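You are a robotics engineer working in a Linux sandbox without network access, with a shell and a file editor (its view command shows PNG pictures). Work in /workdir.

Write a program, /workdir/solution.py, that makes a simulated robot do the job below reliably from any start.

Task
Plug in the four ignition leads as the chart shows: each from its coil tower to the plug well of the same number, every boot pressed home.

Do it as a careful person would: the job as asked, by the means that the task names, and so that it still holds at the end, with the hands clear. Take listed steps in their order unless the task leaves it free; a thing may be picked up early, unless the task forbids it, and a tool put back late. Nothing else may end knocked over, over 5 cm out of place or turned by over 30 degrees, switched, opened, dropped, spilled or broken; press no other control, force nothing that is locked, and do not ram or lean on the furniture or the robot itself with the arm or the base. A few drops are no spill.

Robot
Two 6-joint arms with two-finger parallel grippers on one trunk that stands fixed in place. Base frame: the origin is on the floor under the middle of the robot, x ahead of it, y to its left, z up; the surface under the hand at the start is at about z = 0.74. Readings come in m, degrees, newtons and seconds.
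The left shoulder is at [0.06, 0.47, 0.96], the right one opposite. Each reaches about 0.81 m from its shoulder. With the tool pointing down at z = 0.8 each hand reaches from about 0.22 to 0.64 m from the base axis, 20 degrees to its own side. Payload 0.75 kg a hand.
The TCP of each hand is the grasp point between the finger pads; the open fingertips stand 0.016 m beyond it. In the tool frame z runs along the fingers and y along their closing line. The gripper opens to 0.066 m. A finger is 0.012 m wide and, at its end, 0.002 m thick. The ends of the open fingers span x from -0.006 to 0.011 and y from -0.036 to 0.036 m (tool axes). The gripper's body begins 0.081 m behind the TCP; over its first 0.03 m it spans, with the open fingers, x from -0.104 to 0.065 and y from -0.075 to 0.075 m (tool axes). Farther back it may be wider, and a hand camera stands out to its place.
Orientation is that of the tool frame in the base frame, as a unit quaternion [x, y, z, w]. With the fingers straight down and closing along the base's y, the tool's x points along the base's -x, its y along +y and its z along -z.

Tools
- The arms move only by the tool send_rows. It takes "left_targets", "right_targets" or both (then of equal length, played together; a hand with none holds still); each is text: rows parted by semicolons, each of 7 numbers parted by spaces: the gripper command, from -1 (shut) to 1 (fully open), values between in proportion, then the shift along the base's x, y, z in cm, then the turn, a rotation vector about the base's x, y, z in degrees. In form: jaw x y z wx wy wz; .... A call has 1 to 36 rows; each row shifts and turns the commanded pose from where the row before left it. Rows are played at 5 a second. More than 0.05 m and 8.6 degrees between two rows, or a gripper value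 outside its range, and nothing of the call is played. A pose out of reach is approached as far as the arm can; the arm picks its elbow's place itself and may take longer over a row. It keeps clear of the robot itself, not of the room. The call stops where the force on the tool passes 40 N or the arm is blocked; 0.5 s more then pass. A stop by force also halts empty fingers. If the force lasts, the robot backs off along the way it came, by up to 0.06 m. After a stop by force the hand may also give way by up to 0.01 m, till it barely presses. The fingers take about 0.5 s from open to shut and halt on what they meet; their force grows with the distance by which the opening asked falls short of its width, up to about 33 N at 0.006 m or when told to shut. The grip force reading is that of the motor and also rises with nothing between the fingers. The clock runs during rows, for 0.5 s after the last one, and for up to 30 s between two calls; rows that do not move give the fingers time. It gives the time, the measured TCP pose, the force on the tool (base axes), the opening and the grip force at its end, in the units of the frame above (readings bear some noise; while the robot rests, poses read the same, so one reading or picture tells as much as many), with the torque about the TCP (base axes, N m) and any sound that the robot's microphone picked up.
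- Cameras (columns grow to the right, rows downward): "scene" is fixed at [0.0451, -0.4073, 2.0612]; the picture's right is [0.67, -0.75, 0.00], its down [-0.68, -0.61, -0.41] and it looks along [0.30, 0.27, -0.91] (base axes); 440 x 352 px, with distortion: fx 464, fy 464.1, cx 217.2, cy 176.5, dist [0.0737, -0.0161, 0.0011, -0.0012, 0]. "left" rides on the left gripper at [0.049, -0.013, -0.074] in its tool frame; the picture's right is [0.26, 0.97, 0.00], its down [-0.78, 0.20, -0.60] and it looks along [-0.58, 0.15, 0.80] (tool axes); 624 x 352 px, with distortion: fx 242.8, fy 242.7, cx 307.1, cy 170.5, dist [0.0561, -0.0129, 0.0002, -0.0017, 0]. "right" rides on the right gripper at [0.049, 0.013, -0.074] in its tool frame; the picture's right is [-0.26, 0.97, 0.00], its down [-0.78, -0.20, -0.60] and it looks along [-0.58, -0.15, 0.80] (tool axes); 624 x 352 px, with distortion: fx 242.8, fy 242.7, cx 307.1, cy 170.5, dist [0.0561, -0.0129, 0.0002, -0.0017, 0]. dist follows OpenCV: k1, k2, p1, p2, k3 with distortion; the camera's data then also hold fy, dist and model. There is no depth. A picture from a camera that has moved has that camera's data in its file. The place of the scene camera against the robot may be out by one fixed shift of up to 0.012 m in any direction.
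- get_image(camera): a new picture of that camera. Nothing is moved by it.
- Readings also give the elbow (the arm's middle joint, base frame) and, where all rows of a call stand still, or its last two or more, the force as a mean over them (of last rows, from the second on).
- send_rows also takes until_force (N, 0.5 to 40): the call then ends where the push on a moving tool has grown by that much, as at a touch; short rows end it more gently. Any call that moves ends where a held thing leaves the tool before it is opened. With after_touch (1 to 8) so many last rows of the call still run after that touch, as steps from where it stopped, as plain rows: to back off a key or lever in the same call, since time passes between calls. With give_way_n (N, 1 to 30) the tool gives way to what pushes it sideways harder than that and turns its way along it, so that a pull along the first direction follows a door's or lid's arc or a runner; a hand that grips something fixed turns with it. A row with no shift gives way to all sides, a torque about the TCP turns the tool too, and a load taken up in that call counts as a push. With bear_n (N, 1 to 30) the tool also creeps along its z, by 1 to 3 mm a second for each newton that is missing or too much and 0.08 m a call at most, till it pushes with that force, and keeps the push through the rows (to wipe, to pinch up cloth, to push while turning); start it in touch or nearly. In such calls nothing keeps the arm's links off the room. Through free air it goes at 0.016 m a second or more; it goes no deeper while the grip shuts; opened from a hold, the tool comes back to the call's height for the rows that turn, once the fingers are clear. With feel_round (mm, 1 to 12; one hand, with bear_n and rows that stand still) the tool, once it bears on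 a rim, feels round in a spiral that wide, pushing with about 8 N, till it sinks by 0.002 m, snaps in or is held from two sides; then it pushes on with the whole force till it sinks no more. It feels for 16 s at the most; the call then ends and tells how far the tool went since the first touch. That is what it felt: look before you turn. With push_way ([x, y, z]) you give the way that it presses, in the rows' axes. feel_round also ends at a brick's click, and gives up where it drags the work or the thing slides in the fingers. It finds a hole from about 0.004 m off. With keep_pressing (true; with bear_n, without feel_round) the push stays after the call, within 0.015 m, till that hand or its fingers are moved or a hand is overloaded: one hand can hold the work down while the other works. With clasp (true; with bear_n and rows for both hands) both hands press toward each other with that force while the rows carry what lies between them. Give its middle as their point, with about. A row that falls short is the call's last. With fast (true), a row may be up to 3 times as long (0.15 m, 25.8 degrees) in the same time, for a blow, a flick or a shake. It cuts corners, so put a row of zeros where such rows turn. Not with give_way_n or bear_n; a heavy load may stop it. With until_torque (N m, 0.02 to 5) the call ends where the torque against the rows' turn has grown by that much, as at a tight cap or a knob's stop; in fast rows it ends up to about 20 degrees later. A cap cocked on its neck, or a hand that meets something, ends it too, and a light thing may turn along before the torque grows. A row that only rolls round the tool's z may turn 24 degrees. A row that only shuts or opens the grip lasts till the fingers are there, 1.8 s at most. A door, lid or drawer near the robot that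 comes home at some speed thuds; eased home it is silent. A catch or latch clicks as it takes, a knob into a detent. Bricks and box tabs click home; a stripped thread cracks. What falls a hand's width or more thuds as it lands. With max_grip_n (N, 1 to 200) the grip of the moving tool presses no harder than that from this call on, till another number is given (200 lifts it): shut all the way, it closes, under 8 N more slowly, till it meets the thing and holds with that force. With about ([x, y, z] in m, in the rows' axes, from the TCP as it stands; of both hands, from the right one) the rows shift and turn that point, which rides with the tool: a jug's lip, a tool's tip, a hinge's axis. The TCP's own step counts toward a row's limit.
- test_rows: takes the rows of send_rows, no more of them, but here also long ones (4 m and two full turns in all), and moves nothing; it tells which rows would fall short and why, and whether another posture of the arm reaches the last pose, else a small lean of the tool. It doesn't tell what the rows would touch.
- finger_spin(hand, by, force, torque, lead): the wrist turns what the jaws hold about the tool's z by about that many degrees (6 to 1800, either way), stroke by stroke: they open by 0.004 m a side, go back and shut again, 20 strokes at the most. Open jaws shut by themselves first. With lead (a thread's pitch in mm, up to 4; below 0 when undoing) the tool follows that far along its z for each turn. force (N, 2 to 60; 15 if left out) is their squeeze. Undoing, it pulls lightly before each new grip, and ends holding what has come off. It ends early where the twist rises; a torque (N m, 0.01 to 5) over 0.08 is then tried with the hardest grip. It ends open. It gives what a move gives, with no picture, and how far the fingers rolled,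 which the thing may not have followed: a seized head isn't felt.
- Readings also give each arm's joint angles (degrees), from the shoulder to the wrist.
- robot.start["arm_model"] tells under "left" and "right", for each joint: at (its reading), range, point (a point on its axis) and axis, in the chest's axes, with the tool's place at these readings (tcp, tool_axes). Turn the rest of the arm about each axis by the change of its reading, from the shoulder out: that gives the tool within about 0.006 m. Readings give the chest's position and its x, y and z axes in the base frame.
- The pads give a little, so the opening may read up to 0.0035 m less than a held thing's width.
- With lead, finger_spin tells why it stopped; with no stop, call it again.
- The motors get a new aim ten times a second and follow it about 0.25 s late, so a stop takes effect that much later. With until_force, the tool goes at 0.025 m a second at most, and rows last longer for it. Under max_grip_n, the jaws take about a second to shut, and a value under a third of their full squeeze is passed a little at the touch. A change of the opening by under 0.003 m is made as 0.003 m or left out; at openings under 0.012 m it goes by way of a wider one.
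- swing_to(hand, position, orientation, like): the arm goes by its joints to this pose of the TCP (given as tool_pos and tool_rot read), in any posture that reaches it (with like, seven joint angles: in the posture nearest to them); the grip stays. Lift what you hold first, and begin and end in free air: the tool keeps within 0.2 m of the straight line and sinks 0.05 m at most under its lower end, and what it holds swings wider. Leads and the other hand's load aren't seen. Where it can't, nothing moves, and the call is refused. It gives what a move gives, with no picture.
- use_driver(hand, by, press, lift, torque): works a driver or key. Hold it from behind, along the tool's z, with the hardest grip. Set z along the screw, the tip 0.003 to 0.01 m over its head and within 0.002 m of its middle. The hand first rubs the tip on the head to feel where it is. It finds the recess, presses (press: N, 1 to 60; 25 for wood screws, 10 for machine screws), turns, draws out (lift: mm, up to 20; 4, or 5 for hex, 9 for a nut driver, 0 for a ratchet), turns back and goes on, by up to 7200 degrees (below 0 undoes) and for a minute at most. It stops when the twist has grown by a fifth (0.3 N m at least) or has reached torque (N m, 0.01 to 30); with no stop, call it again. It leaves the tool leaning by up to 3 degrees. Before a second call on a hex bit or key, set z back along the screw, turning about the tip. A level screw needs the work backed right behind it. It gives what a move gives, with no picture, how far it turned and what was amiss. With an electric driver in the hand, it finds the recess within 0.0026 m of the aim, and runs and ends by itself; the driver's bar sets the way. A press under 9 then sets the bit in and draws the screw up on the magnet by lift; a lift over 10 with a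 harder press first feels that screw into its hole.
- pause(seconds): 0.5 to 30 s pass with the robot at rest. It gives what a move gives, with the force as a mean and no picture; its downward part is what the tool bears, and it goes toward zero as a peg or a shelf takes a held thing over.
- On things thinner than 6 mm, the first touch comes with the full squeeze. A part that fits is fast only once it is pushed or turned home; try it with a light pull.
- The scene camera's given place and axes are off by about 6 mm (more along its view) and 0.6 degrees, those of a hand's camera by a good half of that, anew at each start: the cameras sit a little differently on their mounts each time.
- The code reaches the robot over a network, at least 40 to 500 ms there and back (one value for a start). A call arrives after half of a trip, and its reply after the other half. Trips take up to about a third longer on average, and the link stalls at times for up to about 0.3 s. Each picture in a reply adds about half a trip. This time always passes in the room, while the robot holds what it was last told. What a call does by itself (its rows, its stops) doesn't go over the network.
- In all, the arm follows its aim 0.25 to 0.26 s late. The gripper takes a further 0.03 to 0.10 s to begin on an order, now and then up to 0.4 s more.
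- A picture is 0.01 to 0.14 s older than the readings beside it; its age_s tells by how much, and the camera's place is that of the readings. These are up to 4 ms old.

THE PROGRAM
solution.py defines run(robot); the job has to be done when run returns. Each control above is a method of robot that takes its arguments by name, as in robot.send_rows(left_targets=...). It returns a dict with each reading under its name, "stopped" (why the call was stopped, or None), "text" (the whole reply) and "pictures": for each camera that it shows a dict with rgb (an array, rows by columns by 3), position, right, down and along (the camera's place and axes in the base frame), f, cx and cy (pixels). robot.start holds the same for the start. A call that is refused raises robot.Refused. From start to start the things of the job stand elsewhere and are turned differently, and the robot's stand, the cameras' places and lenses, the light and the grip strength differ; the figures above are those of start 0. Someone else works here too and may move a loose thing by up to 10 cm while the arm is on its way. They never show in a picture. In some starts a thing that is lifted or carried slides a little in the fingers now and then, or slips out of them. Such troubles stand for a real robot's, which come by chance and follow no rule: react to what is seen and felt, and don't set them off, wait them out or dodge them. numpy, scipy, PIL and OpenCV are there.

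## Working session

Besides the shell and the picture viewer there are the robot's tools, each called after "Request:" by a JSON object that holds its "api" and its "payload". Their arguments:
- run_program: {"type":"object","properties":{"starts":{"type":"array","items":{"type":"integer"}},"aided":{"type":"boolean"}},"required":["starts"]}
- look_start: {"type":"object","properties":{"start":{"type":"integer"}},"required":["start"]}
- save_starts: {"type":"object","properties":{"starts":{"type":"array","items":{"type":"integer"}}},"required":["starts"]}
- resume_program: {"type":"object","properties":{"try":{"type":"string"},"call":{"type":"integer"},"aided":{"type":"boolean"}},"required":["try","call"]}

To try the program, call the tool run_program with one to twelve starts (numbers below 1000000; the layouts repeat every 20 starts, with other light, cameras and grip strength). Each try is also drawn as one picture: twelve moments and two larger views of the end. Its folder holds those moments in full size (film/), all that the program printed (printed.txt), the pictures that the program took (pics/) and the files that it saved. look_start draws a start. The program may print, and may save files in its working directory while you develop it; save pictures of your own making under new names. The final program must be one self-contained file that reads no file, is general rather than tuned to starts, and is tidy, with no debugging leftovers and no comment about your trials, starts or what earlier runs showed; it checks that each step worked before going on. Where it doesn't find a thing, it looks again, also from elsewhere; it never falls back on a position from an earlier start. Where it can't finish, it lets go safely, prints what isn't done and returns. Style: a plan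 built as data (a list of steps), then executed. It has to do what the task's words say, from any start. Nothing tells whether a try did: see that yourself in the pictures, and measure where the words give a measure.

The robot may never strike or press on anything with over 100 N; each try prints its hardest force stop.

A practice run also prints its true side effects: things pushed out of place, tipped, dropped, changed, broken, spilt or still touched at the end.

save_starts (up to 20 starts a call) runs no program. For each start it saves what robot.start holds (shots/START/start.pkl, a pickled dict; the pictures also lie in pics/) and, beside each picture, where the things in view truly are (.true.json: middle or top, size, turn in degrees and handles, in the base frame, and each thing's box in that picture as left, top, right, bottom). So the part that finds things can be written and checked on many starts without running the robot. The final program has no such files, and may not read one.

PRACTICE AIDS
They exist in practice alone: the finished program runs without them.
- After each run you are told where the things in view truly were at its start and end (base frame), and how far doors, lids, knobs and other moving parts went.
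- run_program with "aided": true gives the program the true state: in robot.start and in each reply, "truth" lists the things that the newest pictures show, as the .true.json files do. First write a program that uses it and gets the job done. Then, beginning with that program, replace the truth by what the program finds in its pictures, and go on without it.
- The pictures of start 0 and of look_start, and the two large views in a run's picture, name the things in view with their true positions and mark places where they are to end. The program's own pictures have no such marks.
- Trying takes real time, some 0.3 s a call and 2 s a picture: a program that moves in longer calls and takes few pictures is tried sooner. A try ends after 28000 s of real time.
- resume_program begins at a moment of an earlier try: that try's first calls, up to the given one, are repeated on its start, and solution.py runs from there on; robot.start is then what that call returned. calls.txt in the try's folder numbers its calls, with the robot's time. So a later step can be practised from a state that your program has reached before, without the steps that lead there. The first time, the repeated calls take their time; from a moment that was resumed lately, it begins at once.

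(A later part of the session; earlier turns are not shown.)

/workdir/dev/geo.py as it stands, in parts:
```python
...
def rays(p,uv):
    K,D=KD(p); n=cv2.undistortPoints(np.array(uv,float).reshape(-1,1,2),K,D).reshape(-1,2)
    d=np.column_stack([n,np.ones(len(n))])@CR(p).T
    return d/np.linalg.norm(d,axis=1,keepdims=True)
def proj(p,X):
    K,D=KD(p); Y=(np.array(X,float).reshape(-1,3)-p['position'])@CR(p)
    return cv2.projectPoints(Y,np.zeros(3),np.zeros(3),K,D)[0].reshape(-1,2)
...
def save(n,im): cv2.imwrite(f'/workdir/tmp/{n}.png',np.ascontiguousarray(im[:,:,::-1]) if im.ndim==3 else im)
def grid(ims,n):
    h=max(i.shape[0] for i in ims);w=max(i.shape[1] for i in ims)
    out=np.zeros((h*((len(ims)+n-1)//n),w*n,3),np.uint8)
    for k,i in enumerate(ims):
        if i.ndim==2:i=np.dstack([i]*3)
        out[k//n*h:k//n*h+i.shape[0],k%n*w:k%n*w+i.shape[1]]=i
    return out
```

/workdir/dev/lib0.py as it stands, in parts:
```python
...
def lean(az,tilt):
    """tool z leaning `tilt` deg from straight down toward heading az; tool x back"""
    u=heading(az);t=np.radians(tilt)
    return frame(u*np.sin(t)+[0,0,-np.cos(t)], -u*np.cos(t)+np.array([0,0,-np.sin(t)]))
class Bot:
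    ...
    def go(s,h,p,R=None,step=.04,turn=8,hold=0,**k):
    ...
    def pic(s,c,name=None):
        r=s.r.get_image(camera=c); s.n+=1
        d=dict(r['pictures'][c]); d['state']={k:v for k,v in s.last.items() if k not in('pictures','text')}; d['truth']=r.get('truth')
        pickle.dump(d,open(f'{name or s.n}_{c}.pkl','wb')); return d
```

```bash
cd /workdir; ls runs/003_start0 runs/003_start0/*/; head -40 runs/003_start0/printed.txt | cut -c1-900; cat runs/003_start0/calls.txt | head; cd dev; cat >> geo.py <<'E'
import glob,os
def L(run,name):
    d=glob.glob(f'/workdir/runs/{run:03d}_*')[0]
    f=glob.glob(f'{d}/**/{name}.pkl',recursive=True)[0]
    return pickle.load(open(f,'rb'))
def up(im,k=2): return cv2.resize(im,None,fx=k,fy=k,interpolation=cv2.INTER_CUBIC)
E
python3 - <<'E'
from geo import *
save('a',grid([up(L(3,n)['rgb'],1.5) for n in ['coil_top_right','coil_mid_right','coil_low_right','coil_low2_right']],2))
save('b',grid([up(L(3,n)['rgb'],1.5) for n in ['short_right','long_left','well_left','well_low_left','grip_side_left','sc_scene']],2))
E
```

```text
runs/003_start0:
a_left.pkl
calls.txt
coil_low2_right.pkl
coil_low_right.pkl
coil_mid_right.pkl
coil_top_right.pkl
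film
film.png
grip_side_left.pkl
long_left.pkl
pics
printed.txt
sc_scene.pkl
short_right.pkl
solution.py
well_left.pkl
well_low_left.pkl

runs/003_start0/film/:
00_0s.png
01_5s.png
02_5s.png
03_11s.png
04_18s.png
05_18s.png
06_23s.png
07_23s.png
08_28s.png
09_31s.png
10_31s.png
11_31s.png

runs/003_start0/pics/:
000_left.json
000_left.png
000_right.json
000_right.png
000_scene.json
000_scene.png
004_right.json
004_right.png
007_left.json
007_left.png
009_right.json
009_right.png
011_right.json
011_right.png
014_right.json
014_right.png
016_right.json
016_right.png
019_right.json
019_right.png
023_left.json
023_left.png
027_left.json
027_left.png
029_left.json
029_left.png
034_left.json
034_left.png
035_scene.json
035_scene.png
dict_keys(['stopped', 'text', 't', 'left_tool_pos', 'left_tool_rot', 'left_contact_force', 'left_mean force', 'left_ft_torque', 'left_gripper_width', 'left_grasp_force', 'left_joint angles', 'left_elbow', 'right_tool_pos', 'right_tool_rot', 'right_contact_force', 'right_mean force', 'right_ft_torque', 'right_gripper_width', 'right_grasp_force', 'right_joint angles', 'right_elbow', "right joints allow a turn about the tool's z of", 'chest position', 'chest axes', 'truth', 'pictures']) dict_keys([])
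t: 1.0
left_tool_pos: [0.2806, 0.0649, 1.0453]
left_tool_rot: [0.003, 1.0, 0.008, -0.005]
left_contact_force: [-1.2, 2.6, -1.8]
left_mean force: [-1.46, 1.83, -1.64]
left_ft_torque: [-0.15, -0.15, 0.02]
left_gripper_width: 0.066
left_grasp_force: 0.1
left_joint angles: [61.4, 21.8, 0.0, 62.8, 0.2, 96.6, 61.1]
left_elbow: [0.1401, 0.3239, 1.2171]
right_tool_pos: [0.3599, -0.2119, 1.0516]
right_tool_rot: [-0.001, 1.0, -0.005, -0.005]
right_contact_force: [-3.0, -2.2, -1.8]
right_mean force: [-1.86, -1.39, -1.85]
right_ft_torque: [0.16, -0.12, 0.0]
right_gripper_width: 0.066
right_grasp_force: 0.0
right_joint angles: [40.8, 7.6, 0.0, 82.0, -0.1, 91.2, 40.6]
right_elbow: [0.135, -0.4051, 1.2491]
right joints allow a turn about the tool's z of: [130.0, -210.0]
chest position: [-0.0001, 0.0001, 0.96]
chest axes: [[1.0, 0.0, 0.0], [0.0, 1.0, 0.0], [0.0, 0.0, 1.0]]
[0.3599, -0.2119, 1.0516]
[0.3599, -0.2119, 1.0516]
dict_keys(['stopped', 'text', 'taken', 'truth', 'pictures']) taken
left go [0.36 0.25 0.95] err mm [-0.2  0.6  1.1] deg [0.  1.4 0.5] F [5.8, -3.6, -0.9] J [35.7, 6.4, 0.0, 103.2, 0.9, 71.6, 5.8] None t 5.1
right go [ 0.55 -0.33  0.9 ] err mm [-3.1 -4.   0.1] deg [ 0.2 -0.1 -0.4] F [-11.9, -2.6, -1.3] J [13.6, 51.2, 0.0, 41.3, 5.2, 106.7, 14.6] None t 7.3
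right go [ 0.56 -0.33  0.86] err mm [ -3.6  -3.  -11.8] deg [ 0.1  1.7 -0.2] F [10.8, 2.7, -2.4] J [16.3, 33.9, 0.0, 81.8, -2.7, 56.3, 17.8] None t 9.0
right go [ 0.56 -0.33  0.86] err mm [-1.7 -1.9 -6.6] deg [ 0.7  1.  -0.2] F [6.2, 1.1, -2.5] J [21.5, 23.9, 0.0, 114.9, -109.9, 16.7, 125.7] None t 11.1
right go [ 0.5  -0.33  0.86] err mm [-0.7  0.3 -5.5] deg [0.2 1.  0.5] F [5.3, 2.2, -3.7] J [25.7, 17.1, 0.0, 127.2, -118.3, 21.4, 137.2] None t 12.3
right go [ 0.42 -0.33  0.9 ] err mm [-2.6 -1.   3.6] deg [ 0.2 -0.5  0.2] F [-5.9, -2.5, -0.9] J [21.2, 11.1, 0.0, 106.7, 0.1, 61.7, 20.9] None t 14.7
right go [ 0.43 -0.33  0.8 ] err mm [-4.4 -1.7  3.6] deg [ 0.2 -0.2 -0. ] F [-5.2, -1.7, 1.2] J [18.3, 31.2, 0.0, 98.0, 5.3, 65.0, 15.5] None t 15.9
right go [ 0.42 -0.33  0.95] err mm [ 0.1 -3.2 -5.1] deg [ 0.2  1.3 -0.2] F [0.6, 0.8, -3.0] J [20.5, 9.2, 0.0, 100.7, 0.7, 71.2, 20.3] None t 17.6
left go [0.37 0.1  0.8 ] err mm [-3.7  5.1  6.5] deg [-0.3  0.1  0.2] F [-6.1, 5.5, 0.4] J [45.4, 42.4, 0.0, 75.9, 11.4, 72.5, 41.0] None t 19.4
left go [0.4  0.15 0.9 ] err mm [-3.  -0.6 -4.5] deg [0.2 1.5 0.2] F [6.6, -6.3, -0.6] J [43.2, 26.8, 0.0, 83.8, 1.0, 70.6, 13.0] None t 21.2
left go [0.55 0.15 0.86] err mm [-3.5  3.4  2.6] deg [-0.4  1.4 -0. ] F [-7.2, 4.9, 1.0] J [33.0, 42.1, 0.0, 64.7, 0.3, 59.3, 2.9] None t 22.7
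left go [0.55 0.15 0.86] err mm [ -1.5   3.8 -11.8] deg [ 1.3  4.2 -0.4] F [6.6, -5.6, -5.6] J [33.5, 32.2, 0.0, 98.1, -22.5, 4.4, 25.3] None t 24.5
left go [0.4  0.15 0.95] err mm [0.3 3.6 4.7] deg [ 0.4  2.5 -0.2] F [-5.3, 5.5, -1.1] J [42.3, 24.2, 0.0, 76.4, 1.4, 81.6, 11.9] None t 26.7
right go [ 0.42 -0.15  0.88] err mm [-4.7 -7.9 -2. ] deg [-0.1  0.3  0.2] F [-4.1, -4.2, 0.9] J [41.2, 29.0, 0.0, 83.7, 0.3, 67.7, 40.9] None t 28.3
1 1.0 s send_rows
2 2.0 s send_rows
3 3.1 s send_rows
4 3.2 s get_image
5 5.1 s send_rows
6 5.2 s get_image
7 7.3 s send_rows
8 7.4 s get_image
9 9.0 s send_rows
10 9.2 s get_image
```

View /workdir/tmp/a.png

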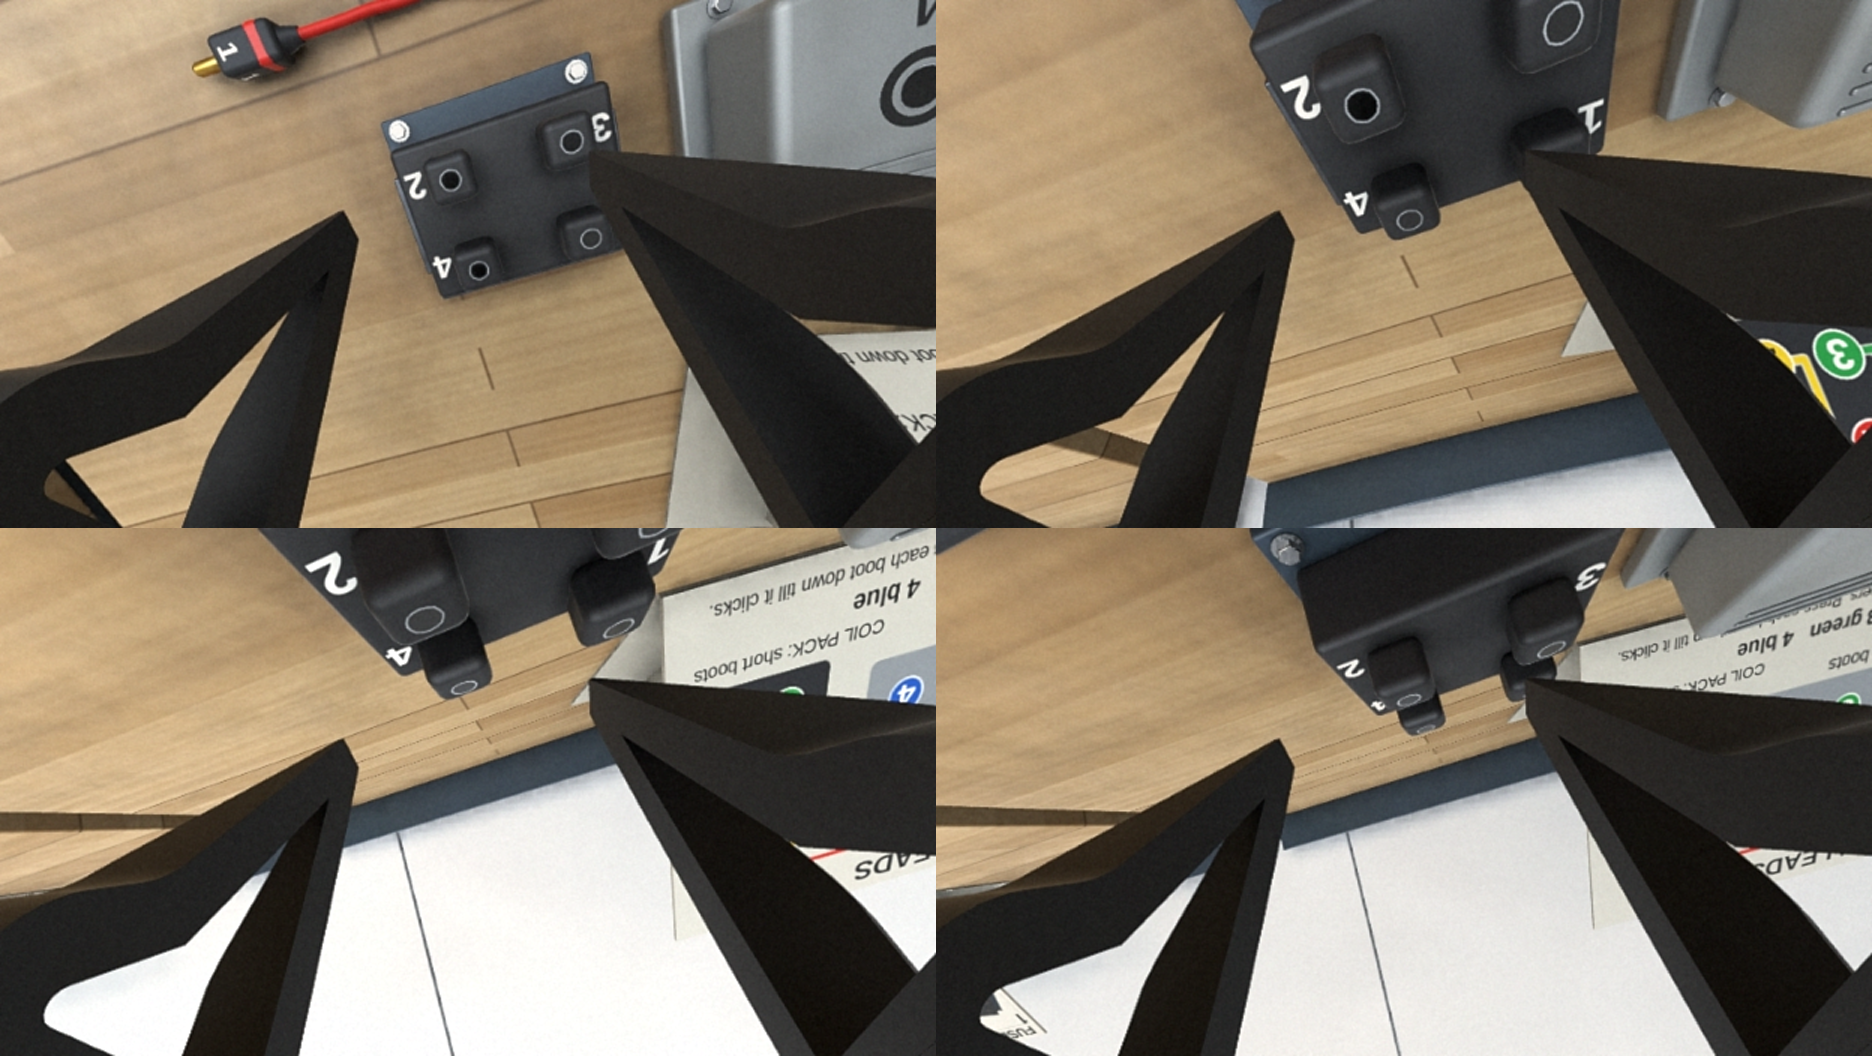

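View /workdir/tmp/b.png

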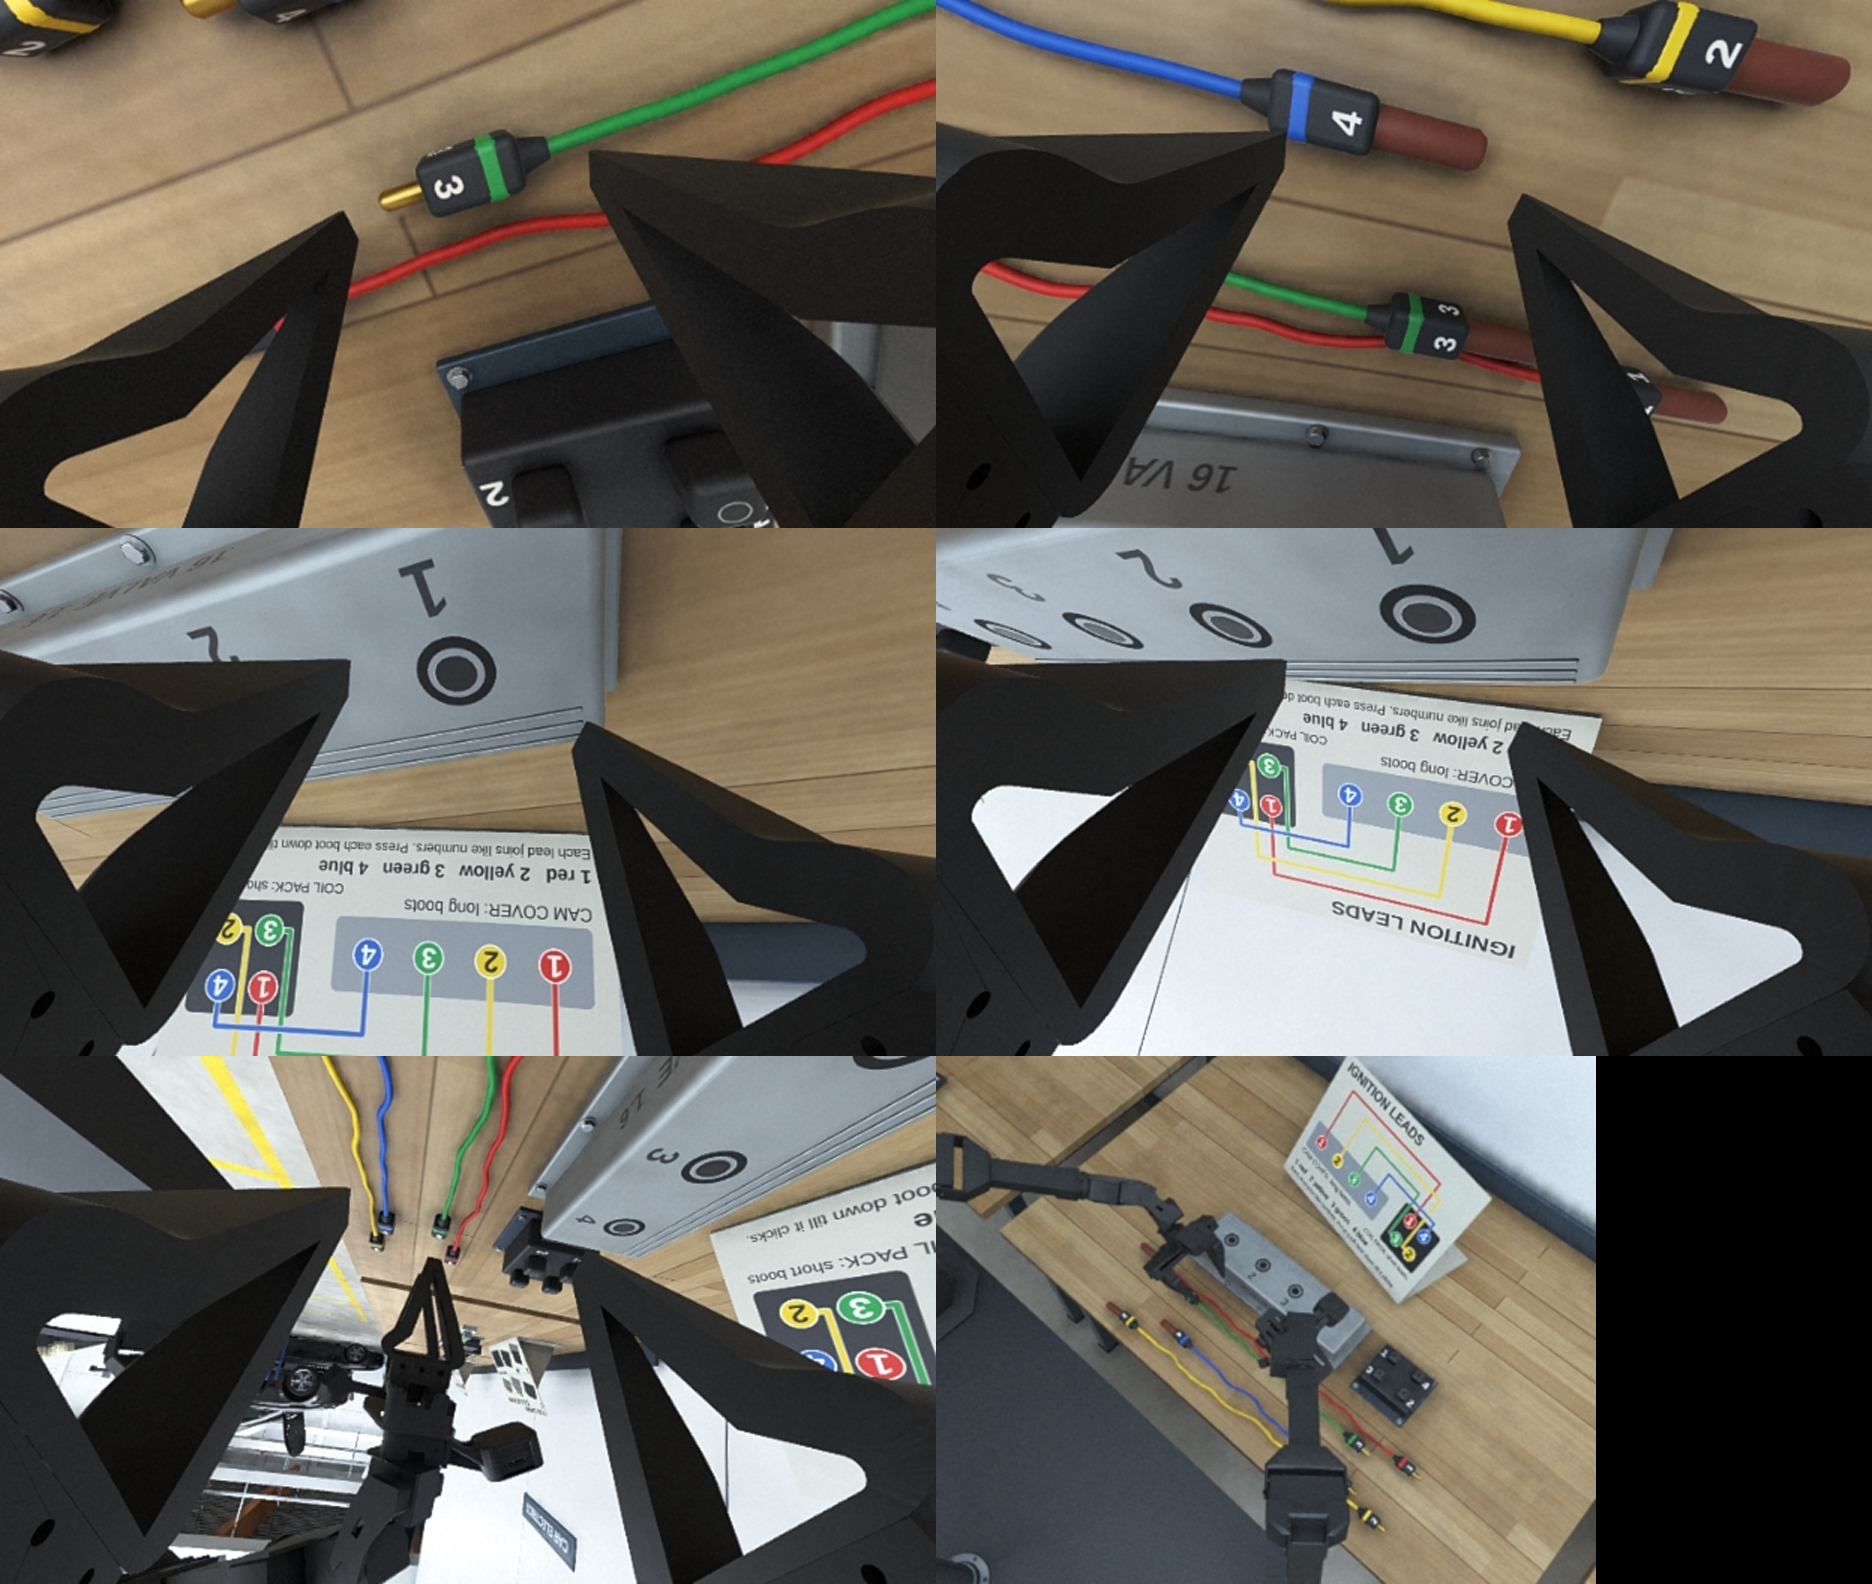

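```bash
cd /workdir/dev; python3 - <<'E'
from geo import *
p=L(3,'grip_side_left'); st=p['state']
tp=np.array(st['right_tool_pos']);R=Rot.from_quat(st['right_tool_rot']).as_matrix()
def f(u,v,y=0):
    d=rays(p,[(u/1.5,(v-1056)/1.5)])[0];o=p['position'];n=R[:,1]
    t=((tp+n*y-o)@n)/(d@n); return (o+t*d-tp)@R
print('tip',f(432,1259,0.035))
for q in [(510,1423),(530,1432),(543,1460),(520,1480),(480,1440)]: print(q,f(*q,0.02))
for q in [(350,1385),(350,1400),(385,1355),(462,1365)]: print(q,f(*q,0.02))
save('a',up(cv2.rotate(p['rgb'][110:330,200:400],cv2.ROTATE_180),4))
for n in ['short_right','long_left','coil_top_right']:
    p=L(3,n)
    print(n,p['position'],p['along'])
    for t in p['truth'] if isinstance(p['truth'],list) else p['truth']['things']:
        if 'boot' in t['name']: print('  ',t['name'],t['centre'],proj(p,t['centre'])[0],t.get('box'))
E
```

```text
tip [0.0039 0.035  0.015 ]
(510, 1423) [-0.0803  0.02   -0.0908]
(530, 1432) [-0.0967  0.02   -0.0944]
(543, 1460) [-0.1098  0.02   -0.1122]
(520, 1480) [-0.0943  0.02   -0.1286]
(480, 1440) [-0.0598  0.02   -0.1066]
(350, 1385) [ 0.0403  0.02   -0.0858]
(350, 1400) [ 0.0377  0.02   -0.0958]
(385, 1355) [ 0.0216  0.02   -0.0604]
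(462, 1365) [-0.036   0.02   -0.0561]
short_right [ 0.3978 -0.3189  0.8875] [ 0.351  -0.1504 -0.9242]
   red long boot [0.447, 0.248, 0.75] [-269409.0535   59530.3727] None
   red short boot [0.45, -0.422, 0.75] [187.5456 196.1621] None
   yellow long boot [0.304, 0.197, 0.75] [-1.0441e+08  5.2561e+07] None
   yellow short boot [0.33, -0.432, 0.75] [ 55.4333 -20.4993] None
   green long boot [0.43, 0.145, 0.75] [-44464.0374  11636.898 ] None
   green short boot [0.42, -0.325, 0.75] [321.9127 115.8623] None
   blue long boot [0.35, 0.087, 0.75] [-131344.5393   60817.3201] None
   blue short boot [0.347, -0.353, 0.75] [225.6369 -28.3463] None
long_left [0.3389 0.0923 0.8901] [ 0.349   0.1481 -0.9253]
   red long boot [0.447, 0.248, 0.75] [456.8608 272.5359] None
   red short boot [0.45, -0.422, 0.75] [16937.8508  2081.8707] None
   yellow long boot [0.304, 0.197, 0.75] [498.5015  53.9906] None
   yellow short boot [0.33, -0.432, 0.75] [471496.5342 157902.2283] None
   green long boot [0.43, 0.145, 0.75] [335.3145 229.4534] None
   green short boot [0.42, -0.325, 0.75] [3942.7083  742.602 ] None
   blue long boot [0.35, 0.087, 0.75] [277.0638  90.3012] None
   blue short boot [0.347, -0.353, 0.75] [42639.1813 13582.0269] None
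coil_top_right [ 0.5267 -0.3218  0.9863] [ 0.2673 -0.1507 -0.9518]
   red long boot [0.447, 0.248, 0.75] [-7473.2885  3912.3586] None
   red short boot [0.45, -0.422, 0.75] [198.0918  34.5364] None
   yellow long boot [0.304, 0.197, 0.75] [-33892.9867  28593.0295] None
   yellow short boot [0.33, -0.432, 0.75] [ 121.7228 -142.7303] None
   green long boot [0.43, 0.145, 0.75] [-919.6729  878.545 ] None
   green short boot [0.42, -0.325, 0.75] [294.48   -44.2249] None
   blue long boot [0.35, 0.087, 0.75] [-1350.2952  1599.772 ] None
   blue short boot [0.347, -0.353, 0.75] [ 228.9644 -155.5991] None
```

View /workdir/tmp/a.png

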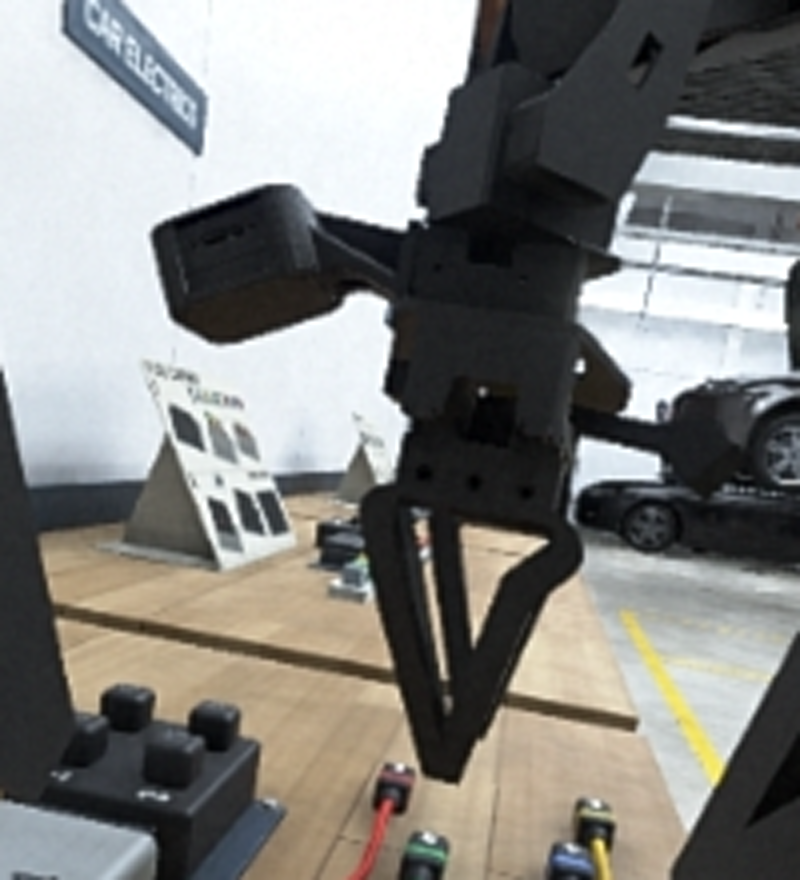

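```bash
cd /workdir; cat >> dev/lib0.py <<'E'
CAM={'left':np.array([0.049,-0.013,-0.074]),'right':np.array([0.049,0.013,-0.074])}
def view(b,h,target,dist,az,tilt,name,ahead=18):
    """camera at dist from target; target seen `ahead` degrees from the tool z toward -x"""
    R=lean(az,tilt); a=np.radians(ahead)
    d=R@np.array([-np.sin(a),0,np.cos(a)])
    p=np.array(target)-d*dist-R@CAM[h]
    b.go(h,p,R); return b.pic(h,name)
E
cat > dev/e2.py <<'E'
def run(robot):
    b=Bot(robot)
    b.go('left',[.3,.35,1.0],lean(-30,0))
    C=[.585,-.315,.81]
    view(b,'right',[.5,-.3,.75],.36,0,-5,'r0')
    view(b,'right',[.5,-.2,.75],.34,30,0,'r1')
    view(b,'right',C,.17,0,-10,'r2')
    view(b,'right',C,.16,0,15,'r3')
    view(b,'right',C,.16,-50,20,'r4')
    view(b,'right',C,.17,60,25,'r5')
    view(b,'right',[.57,-.22,.8],.2,20,10,'r6')
    view(b,'right',[.57,-.125,.8],.15,30,5,'r7')
    view(b,'right',[.42,-.325,.75],.14,-90,-12,'r8',ahead=15)
    b.go('right',[.3,-.4,1.0],lean(0,0))
    view(b,'left',[.48,.12,.75],.36,-20,0,'l0')
    view(b,'left',[.5,.05,.75],.3,-50,15,'l1')
    view(b,'left',[.57,.1,.8],.18,-20,10,'l2')
    view(b,'left',[.57,.1,.8],.18,-80,30,'l3')
    view(b,'left',[.57,.145,.8],.125,-20,0,'l4')
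    b.go('left',[.4,.2,.9],lean(0,0))
    view(b,'left',[.304,.197,.75],.14,0,-12,'l5',ahead=15)
    view(b,'left',[.304,.197,.75],.14,-90,-12,'l6',ahead=15)
E
cat dev/lib0.py dev/e2.py > solution.py
```

```text
(no output)
```

Request:
{"api": "run_program", "payload": {"starts": [0]}}

```text
start 0: the program ran to its end; ended at 43 s after 35 calls; force stops 0; side effects: none; picture: runs/004_start0/film.png
truly, at the start (base frame, m): red ignition lead middle [0.449, -0.093, 0.744]; red long boot middle [0.447, 0.248, 0.75], turned -91.0 degrees; red short boot middle [0.45, -0.422, 0.75], turned 91.0 degrees; yellow ignition lead middle [0.317, -0.123, 0.744]; yellow long boot middle [0.304, 0.197, 0.75], turned -84.0 degrees; yellow short boot middle [0.33, -0.432, 0.75], turned -134.0 degrees; green ignition lead middle [0.425, -0.096, 0.745]; green long boot middle [0.43, 0.145, 0.75], turned -92.0 degrees; green short boot middle [0.42, -0.325, 0.75], turned -101.0 degrees; blue ignition lead middle [0.349, -0.139, 0.745]; blue long boot middle [0.35, 0.087, 0.75], turned -93.0 degrees; blue short boot middle [0.347, -0.353, 0.75], turned 83.0 degrees
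truly, at the end (base frame, m): red ignition lead middle [0.449, -0.093, 0.744]; red long boot middle [0.447, 0.248, 0.75], turned -91.0 degrees; red short boot middle [0.45, -0.422, 0.75], turned 91.0 degrees; yellow ignition lead middle [0.317, -0.123, 0.744]; yellow long boot middle [0.304, 0.197, 0.75], turned -84.0 degrees; yellow short boot middle [0.33, -0.432, 0.75], turned -134.0 degrees; green ignition lead middle [0.425, -0.096, 0.745]; green long boot middle [0.43, 0.145, 0.75], turned -92.0 degrees; green short boot middle [0.42, -0.325, 0.75], turned -101.0 degrees; blue ignition lead middle [0.349, -0.139, 0.745]; blue long boot middle [0.35, 0.087, 0.75], turned -93.0 degrees; blue short boot middle [0.347, -0.353, 0.75], turned 83.0 degrees
, -3.3, -1.9] J [30.1, 20.4, 0.0, 73.8, 0.8, 86.5, 0.2] None t 5.3
right go [ 0.5967 -0.328   0.897 ] err mm [-2.7 -1.8 -0.1] deg [ 0.2 -0.   0.2] F [-11.8, -3.1, -1.0] J [13.8, 58.7, 0.0, 25.9, 2.6, 105.2, 14.0] None t 7.1
right go [ 0.5643 -0.328   0.8854] err mm [ -5.   -2.5 -11.5] deg [0.3 1.7 0.4] F [8.6, 2.8, -1.4] J [17.0, 29.7, 0.0, 84.5, -4.4, 53.1, 18.9] None t 8.8
right go [ 0.5576 -0.3026  0.8833] err mm [-4.1 -0.9 -1.9] deg [-0.3 -0.2  0.3] F [-7.0, -3.1, 0.7] J [26.1, 34.4, 0.0, 76.1, -21.7, 66.0, 83.9] None t 11.0
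right go [ 0.5761 -0.3564  0.888 ] err mm [-5.2 -0.6 -2.4] deg [0.7 1.2 0.3] F [-7.7, -1.1, 0.2] J [4.6, 29.8, 0.0, 84.6, 26.2, 54.8, -68.6] None t 14.6
right go [ 0.5436 -0.2434  0.9122] err mm [-4.1 -0.7 -3.1] deg [0.6 0.1 0.3] F [-8.3, -3.7, -0.2] J [25.3, 31.1, 0.0, 74.4, -0.3, 64.4, 5.0] None t 16.6
right go [ 0.5736 -0.1379  0.8686] err mm [-2.7 -2.  -6.2] deg [0.  0.6 0.1] F [-10.4, -5.7, -1.4] J [32.8, 62.0, 0.0, 25.5, 0.2, 88.0, 2.7] None t 18.1
right go [ 0.407  -0.3502  0.8072] err mm [-4.8  0.5 -2.7] deg [-1.2  1.   0.4] F [5.4, 0.9, -3.0] J [13.5, 19.2, 0.0, 118.8, 16.3, 41.6, 90.9] None t 22.1
right go [ 0.3 -0.4  1. ] err mm [-1.8 -0.9 -1. ] deg [ 0.3  0.5 -0.3] F [0.7, -0.4, -3.9] J [15.8, -19.5, 0.0, 121.8, 0.5, 78.1, 16.0] None t 25.5
left go [0.426  0.1535 1.0184] err mm [-3.5  1.6  5.6] deg [-0.5  0.7 -0.3] F [-6.9, 4.8, -3.5] J [40.6, 25.2, 0.0, 61.4, 0.8, 93.7, 20.4] None t 27.3
left go [0.4477 0.1326 0.9428] err mm [-2.7 -0.2 -4.3] deg [ 0.3  1.9 -0.1] F [6.6, -5.1, -0.5] J [39.9, 24.1, 0.0, 80.7, 4.0, 62.2, -11.5] None t 29.1
left go [0.5525 0.1202 0.8946] err mm [-3.   0.6  0.6] deg [-0.6  0.9 -0.3] F [-10.2, 7.1, -1.5] J [36.1, 50.5, 0.0, 41.9, -1.8, 78.4, 16.0] None t 30.8
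left go [0.5734 0.1558 0.8809] err mm [-3.6  2.4 -1. ] deg [ 0.3  1.8 -0.5] F [-9.9, 3.4, 0.7] J [23.3, 44.7, 0.0, 60.4, 28.7, 62.6, -67.4] None t 33.2
left go [0.5842 0.1537 0.8449] err mm [-1.6  0.4  8.9] deg [-3.7 -2.  -6.1] F [0.0, -0.2, 0.8] J [30.4, 68.3, 0.0, 14.5, 2.4, 93.8, 4.4] None t 35.8
left go [0.4 0.2 0.9] err mm [-3.5 -3.  -1.9] deg [-1.8 -1.5 -6.3] F [6.0, -4.6, -0.2] J [38.8, 18.9, 0.0, 96.1, 0.6, 62.8, 32.2] None t 38.0
left go [0.3292 0.21   0.8072] err mm [-0.1  0.1 12.6] deg [-3.6 -3.4 -5.3] F [0.7, 0.2, 1.3] J [40.0, 21.8, 0.0, 109.8, 9.4, 54.0, 28.4] None t 39.2
left go [0.317  0.1718 0.8072] err mm [-4.1  3.7  9.3] deg [-2.5  4.5 -5. ] F [-3.7, 4.6, 1.0] J [51.1, 26.8, 0.0, 102.1, -3.8, 61.1, -42.4] None t 42.6
```

```bash
cd /workdir/dev; python3 - <<'E'
from geo import *
N=[f'r{i}_right' for i in range(9)]+[f'l{i}_left' for i in range(7)]
save('a',grid([L(4,n)['rgb'] for n in N[:9]],3))
save('b',grid([L(4,n)['rgb'] for n in N[9:15]],3))
E
```

```text
(no output)
```

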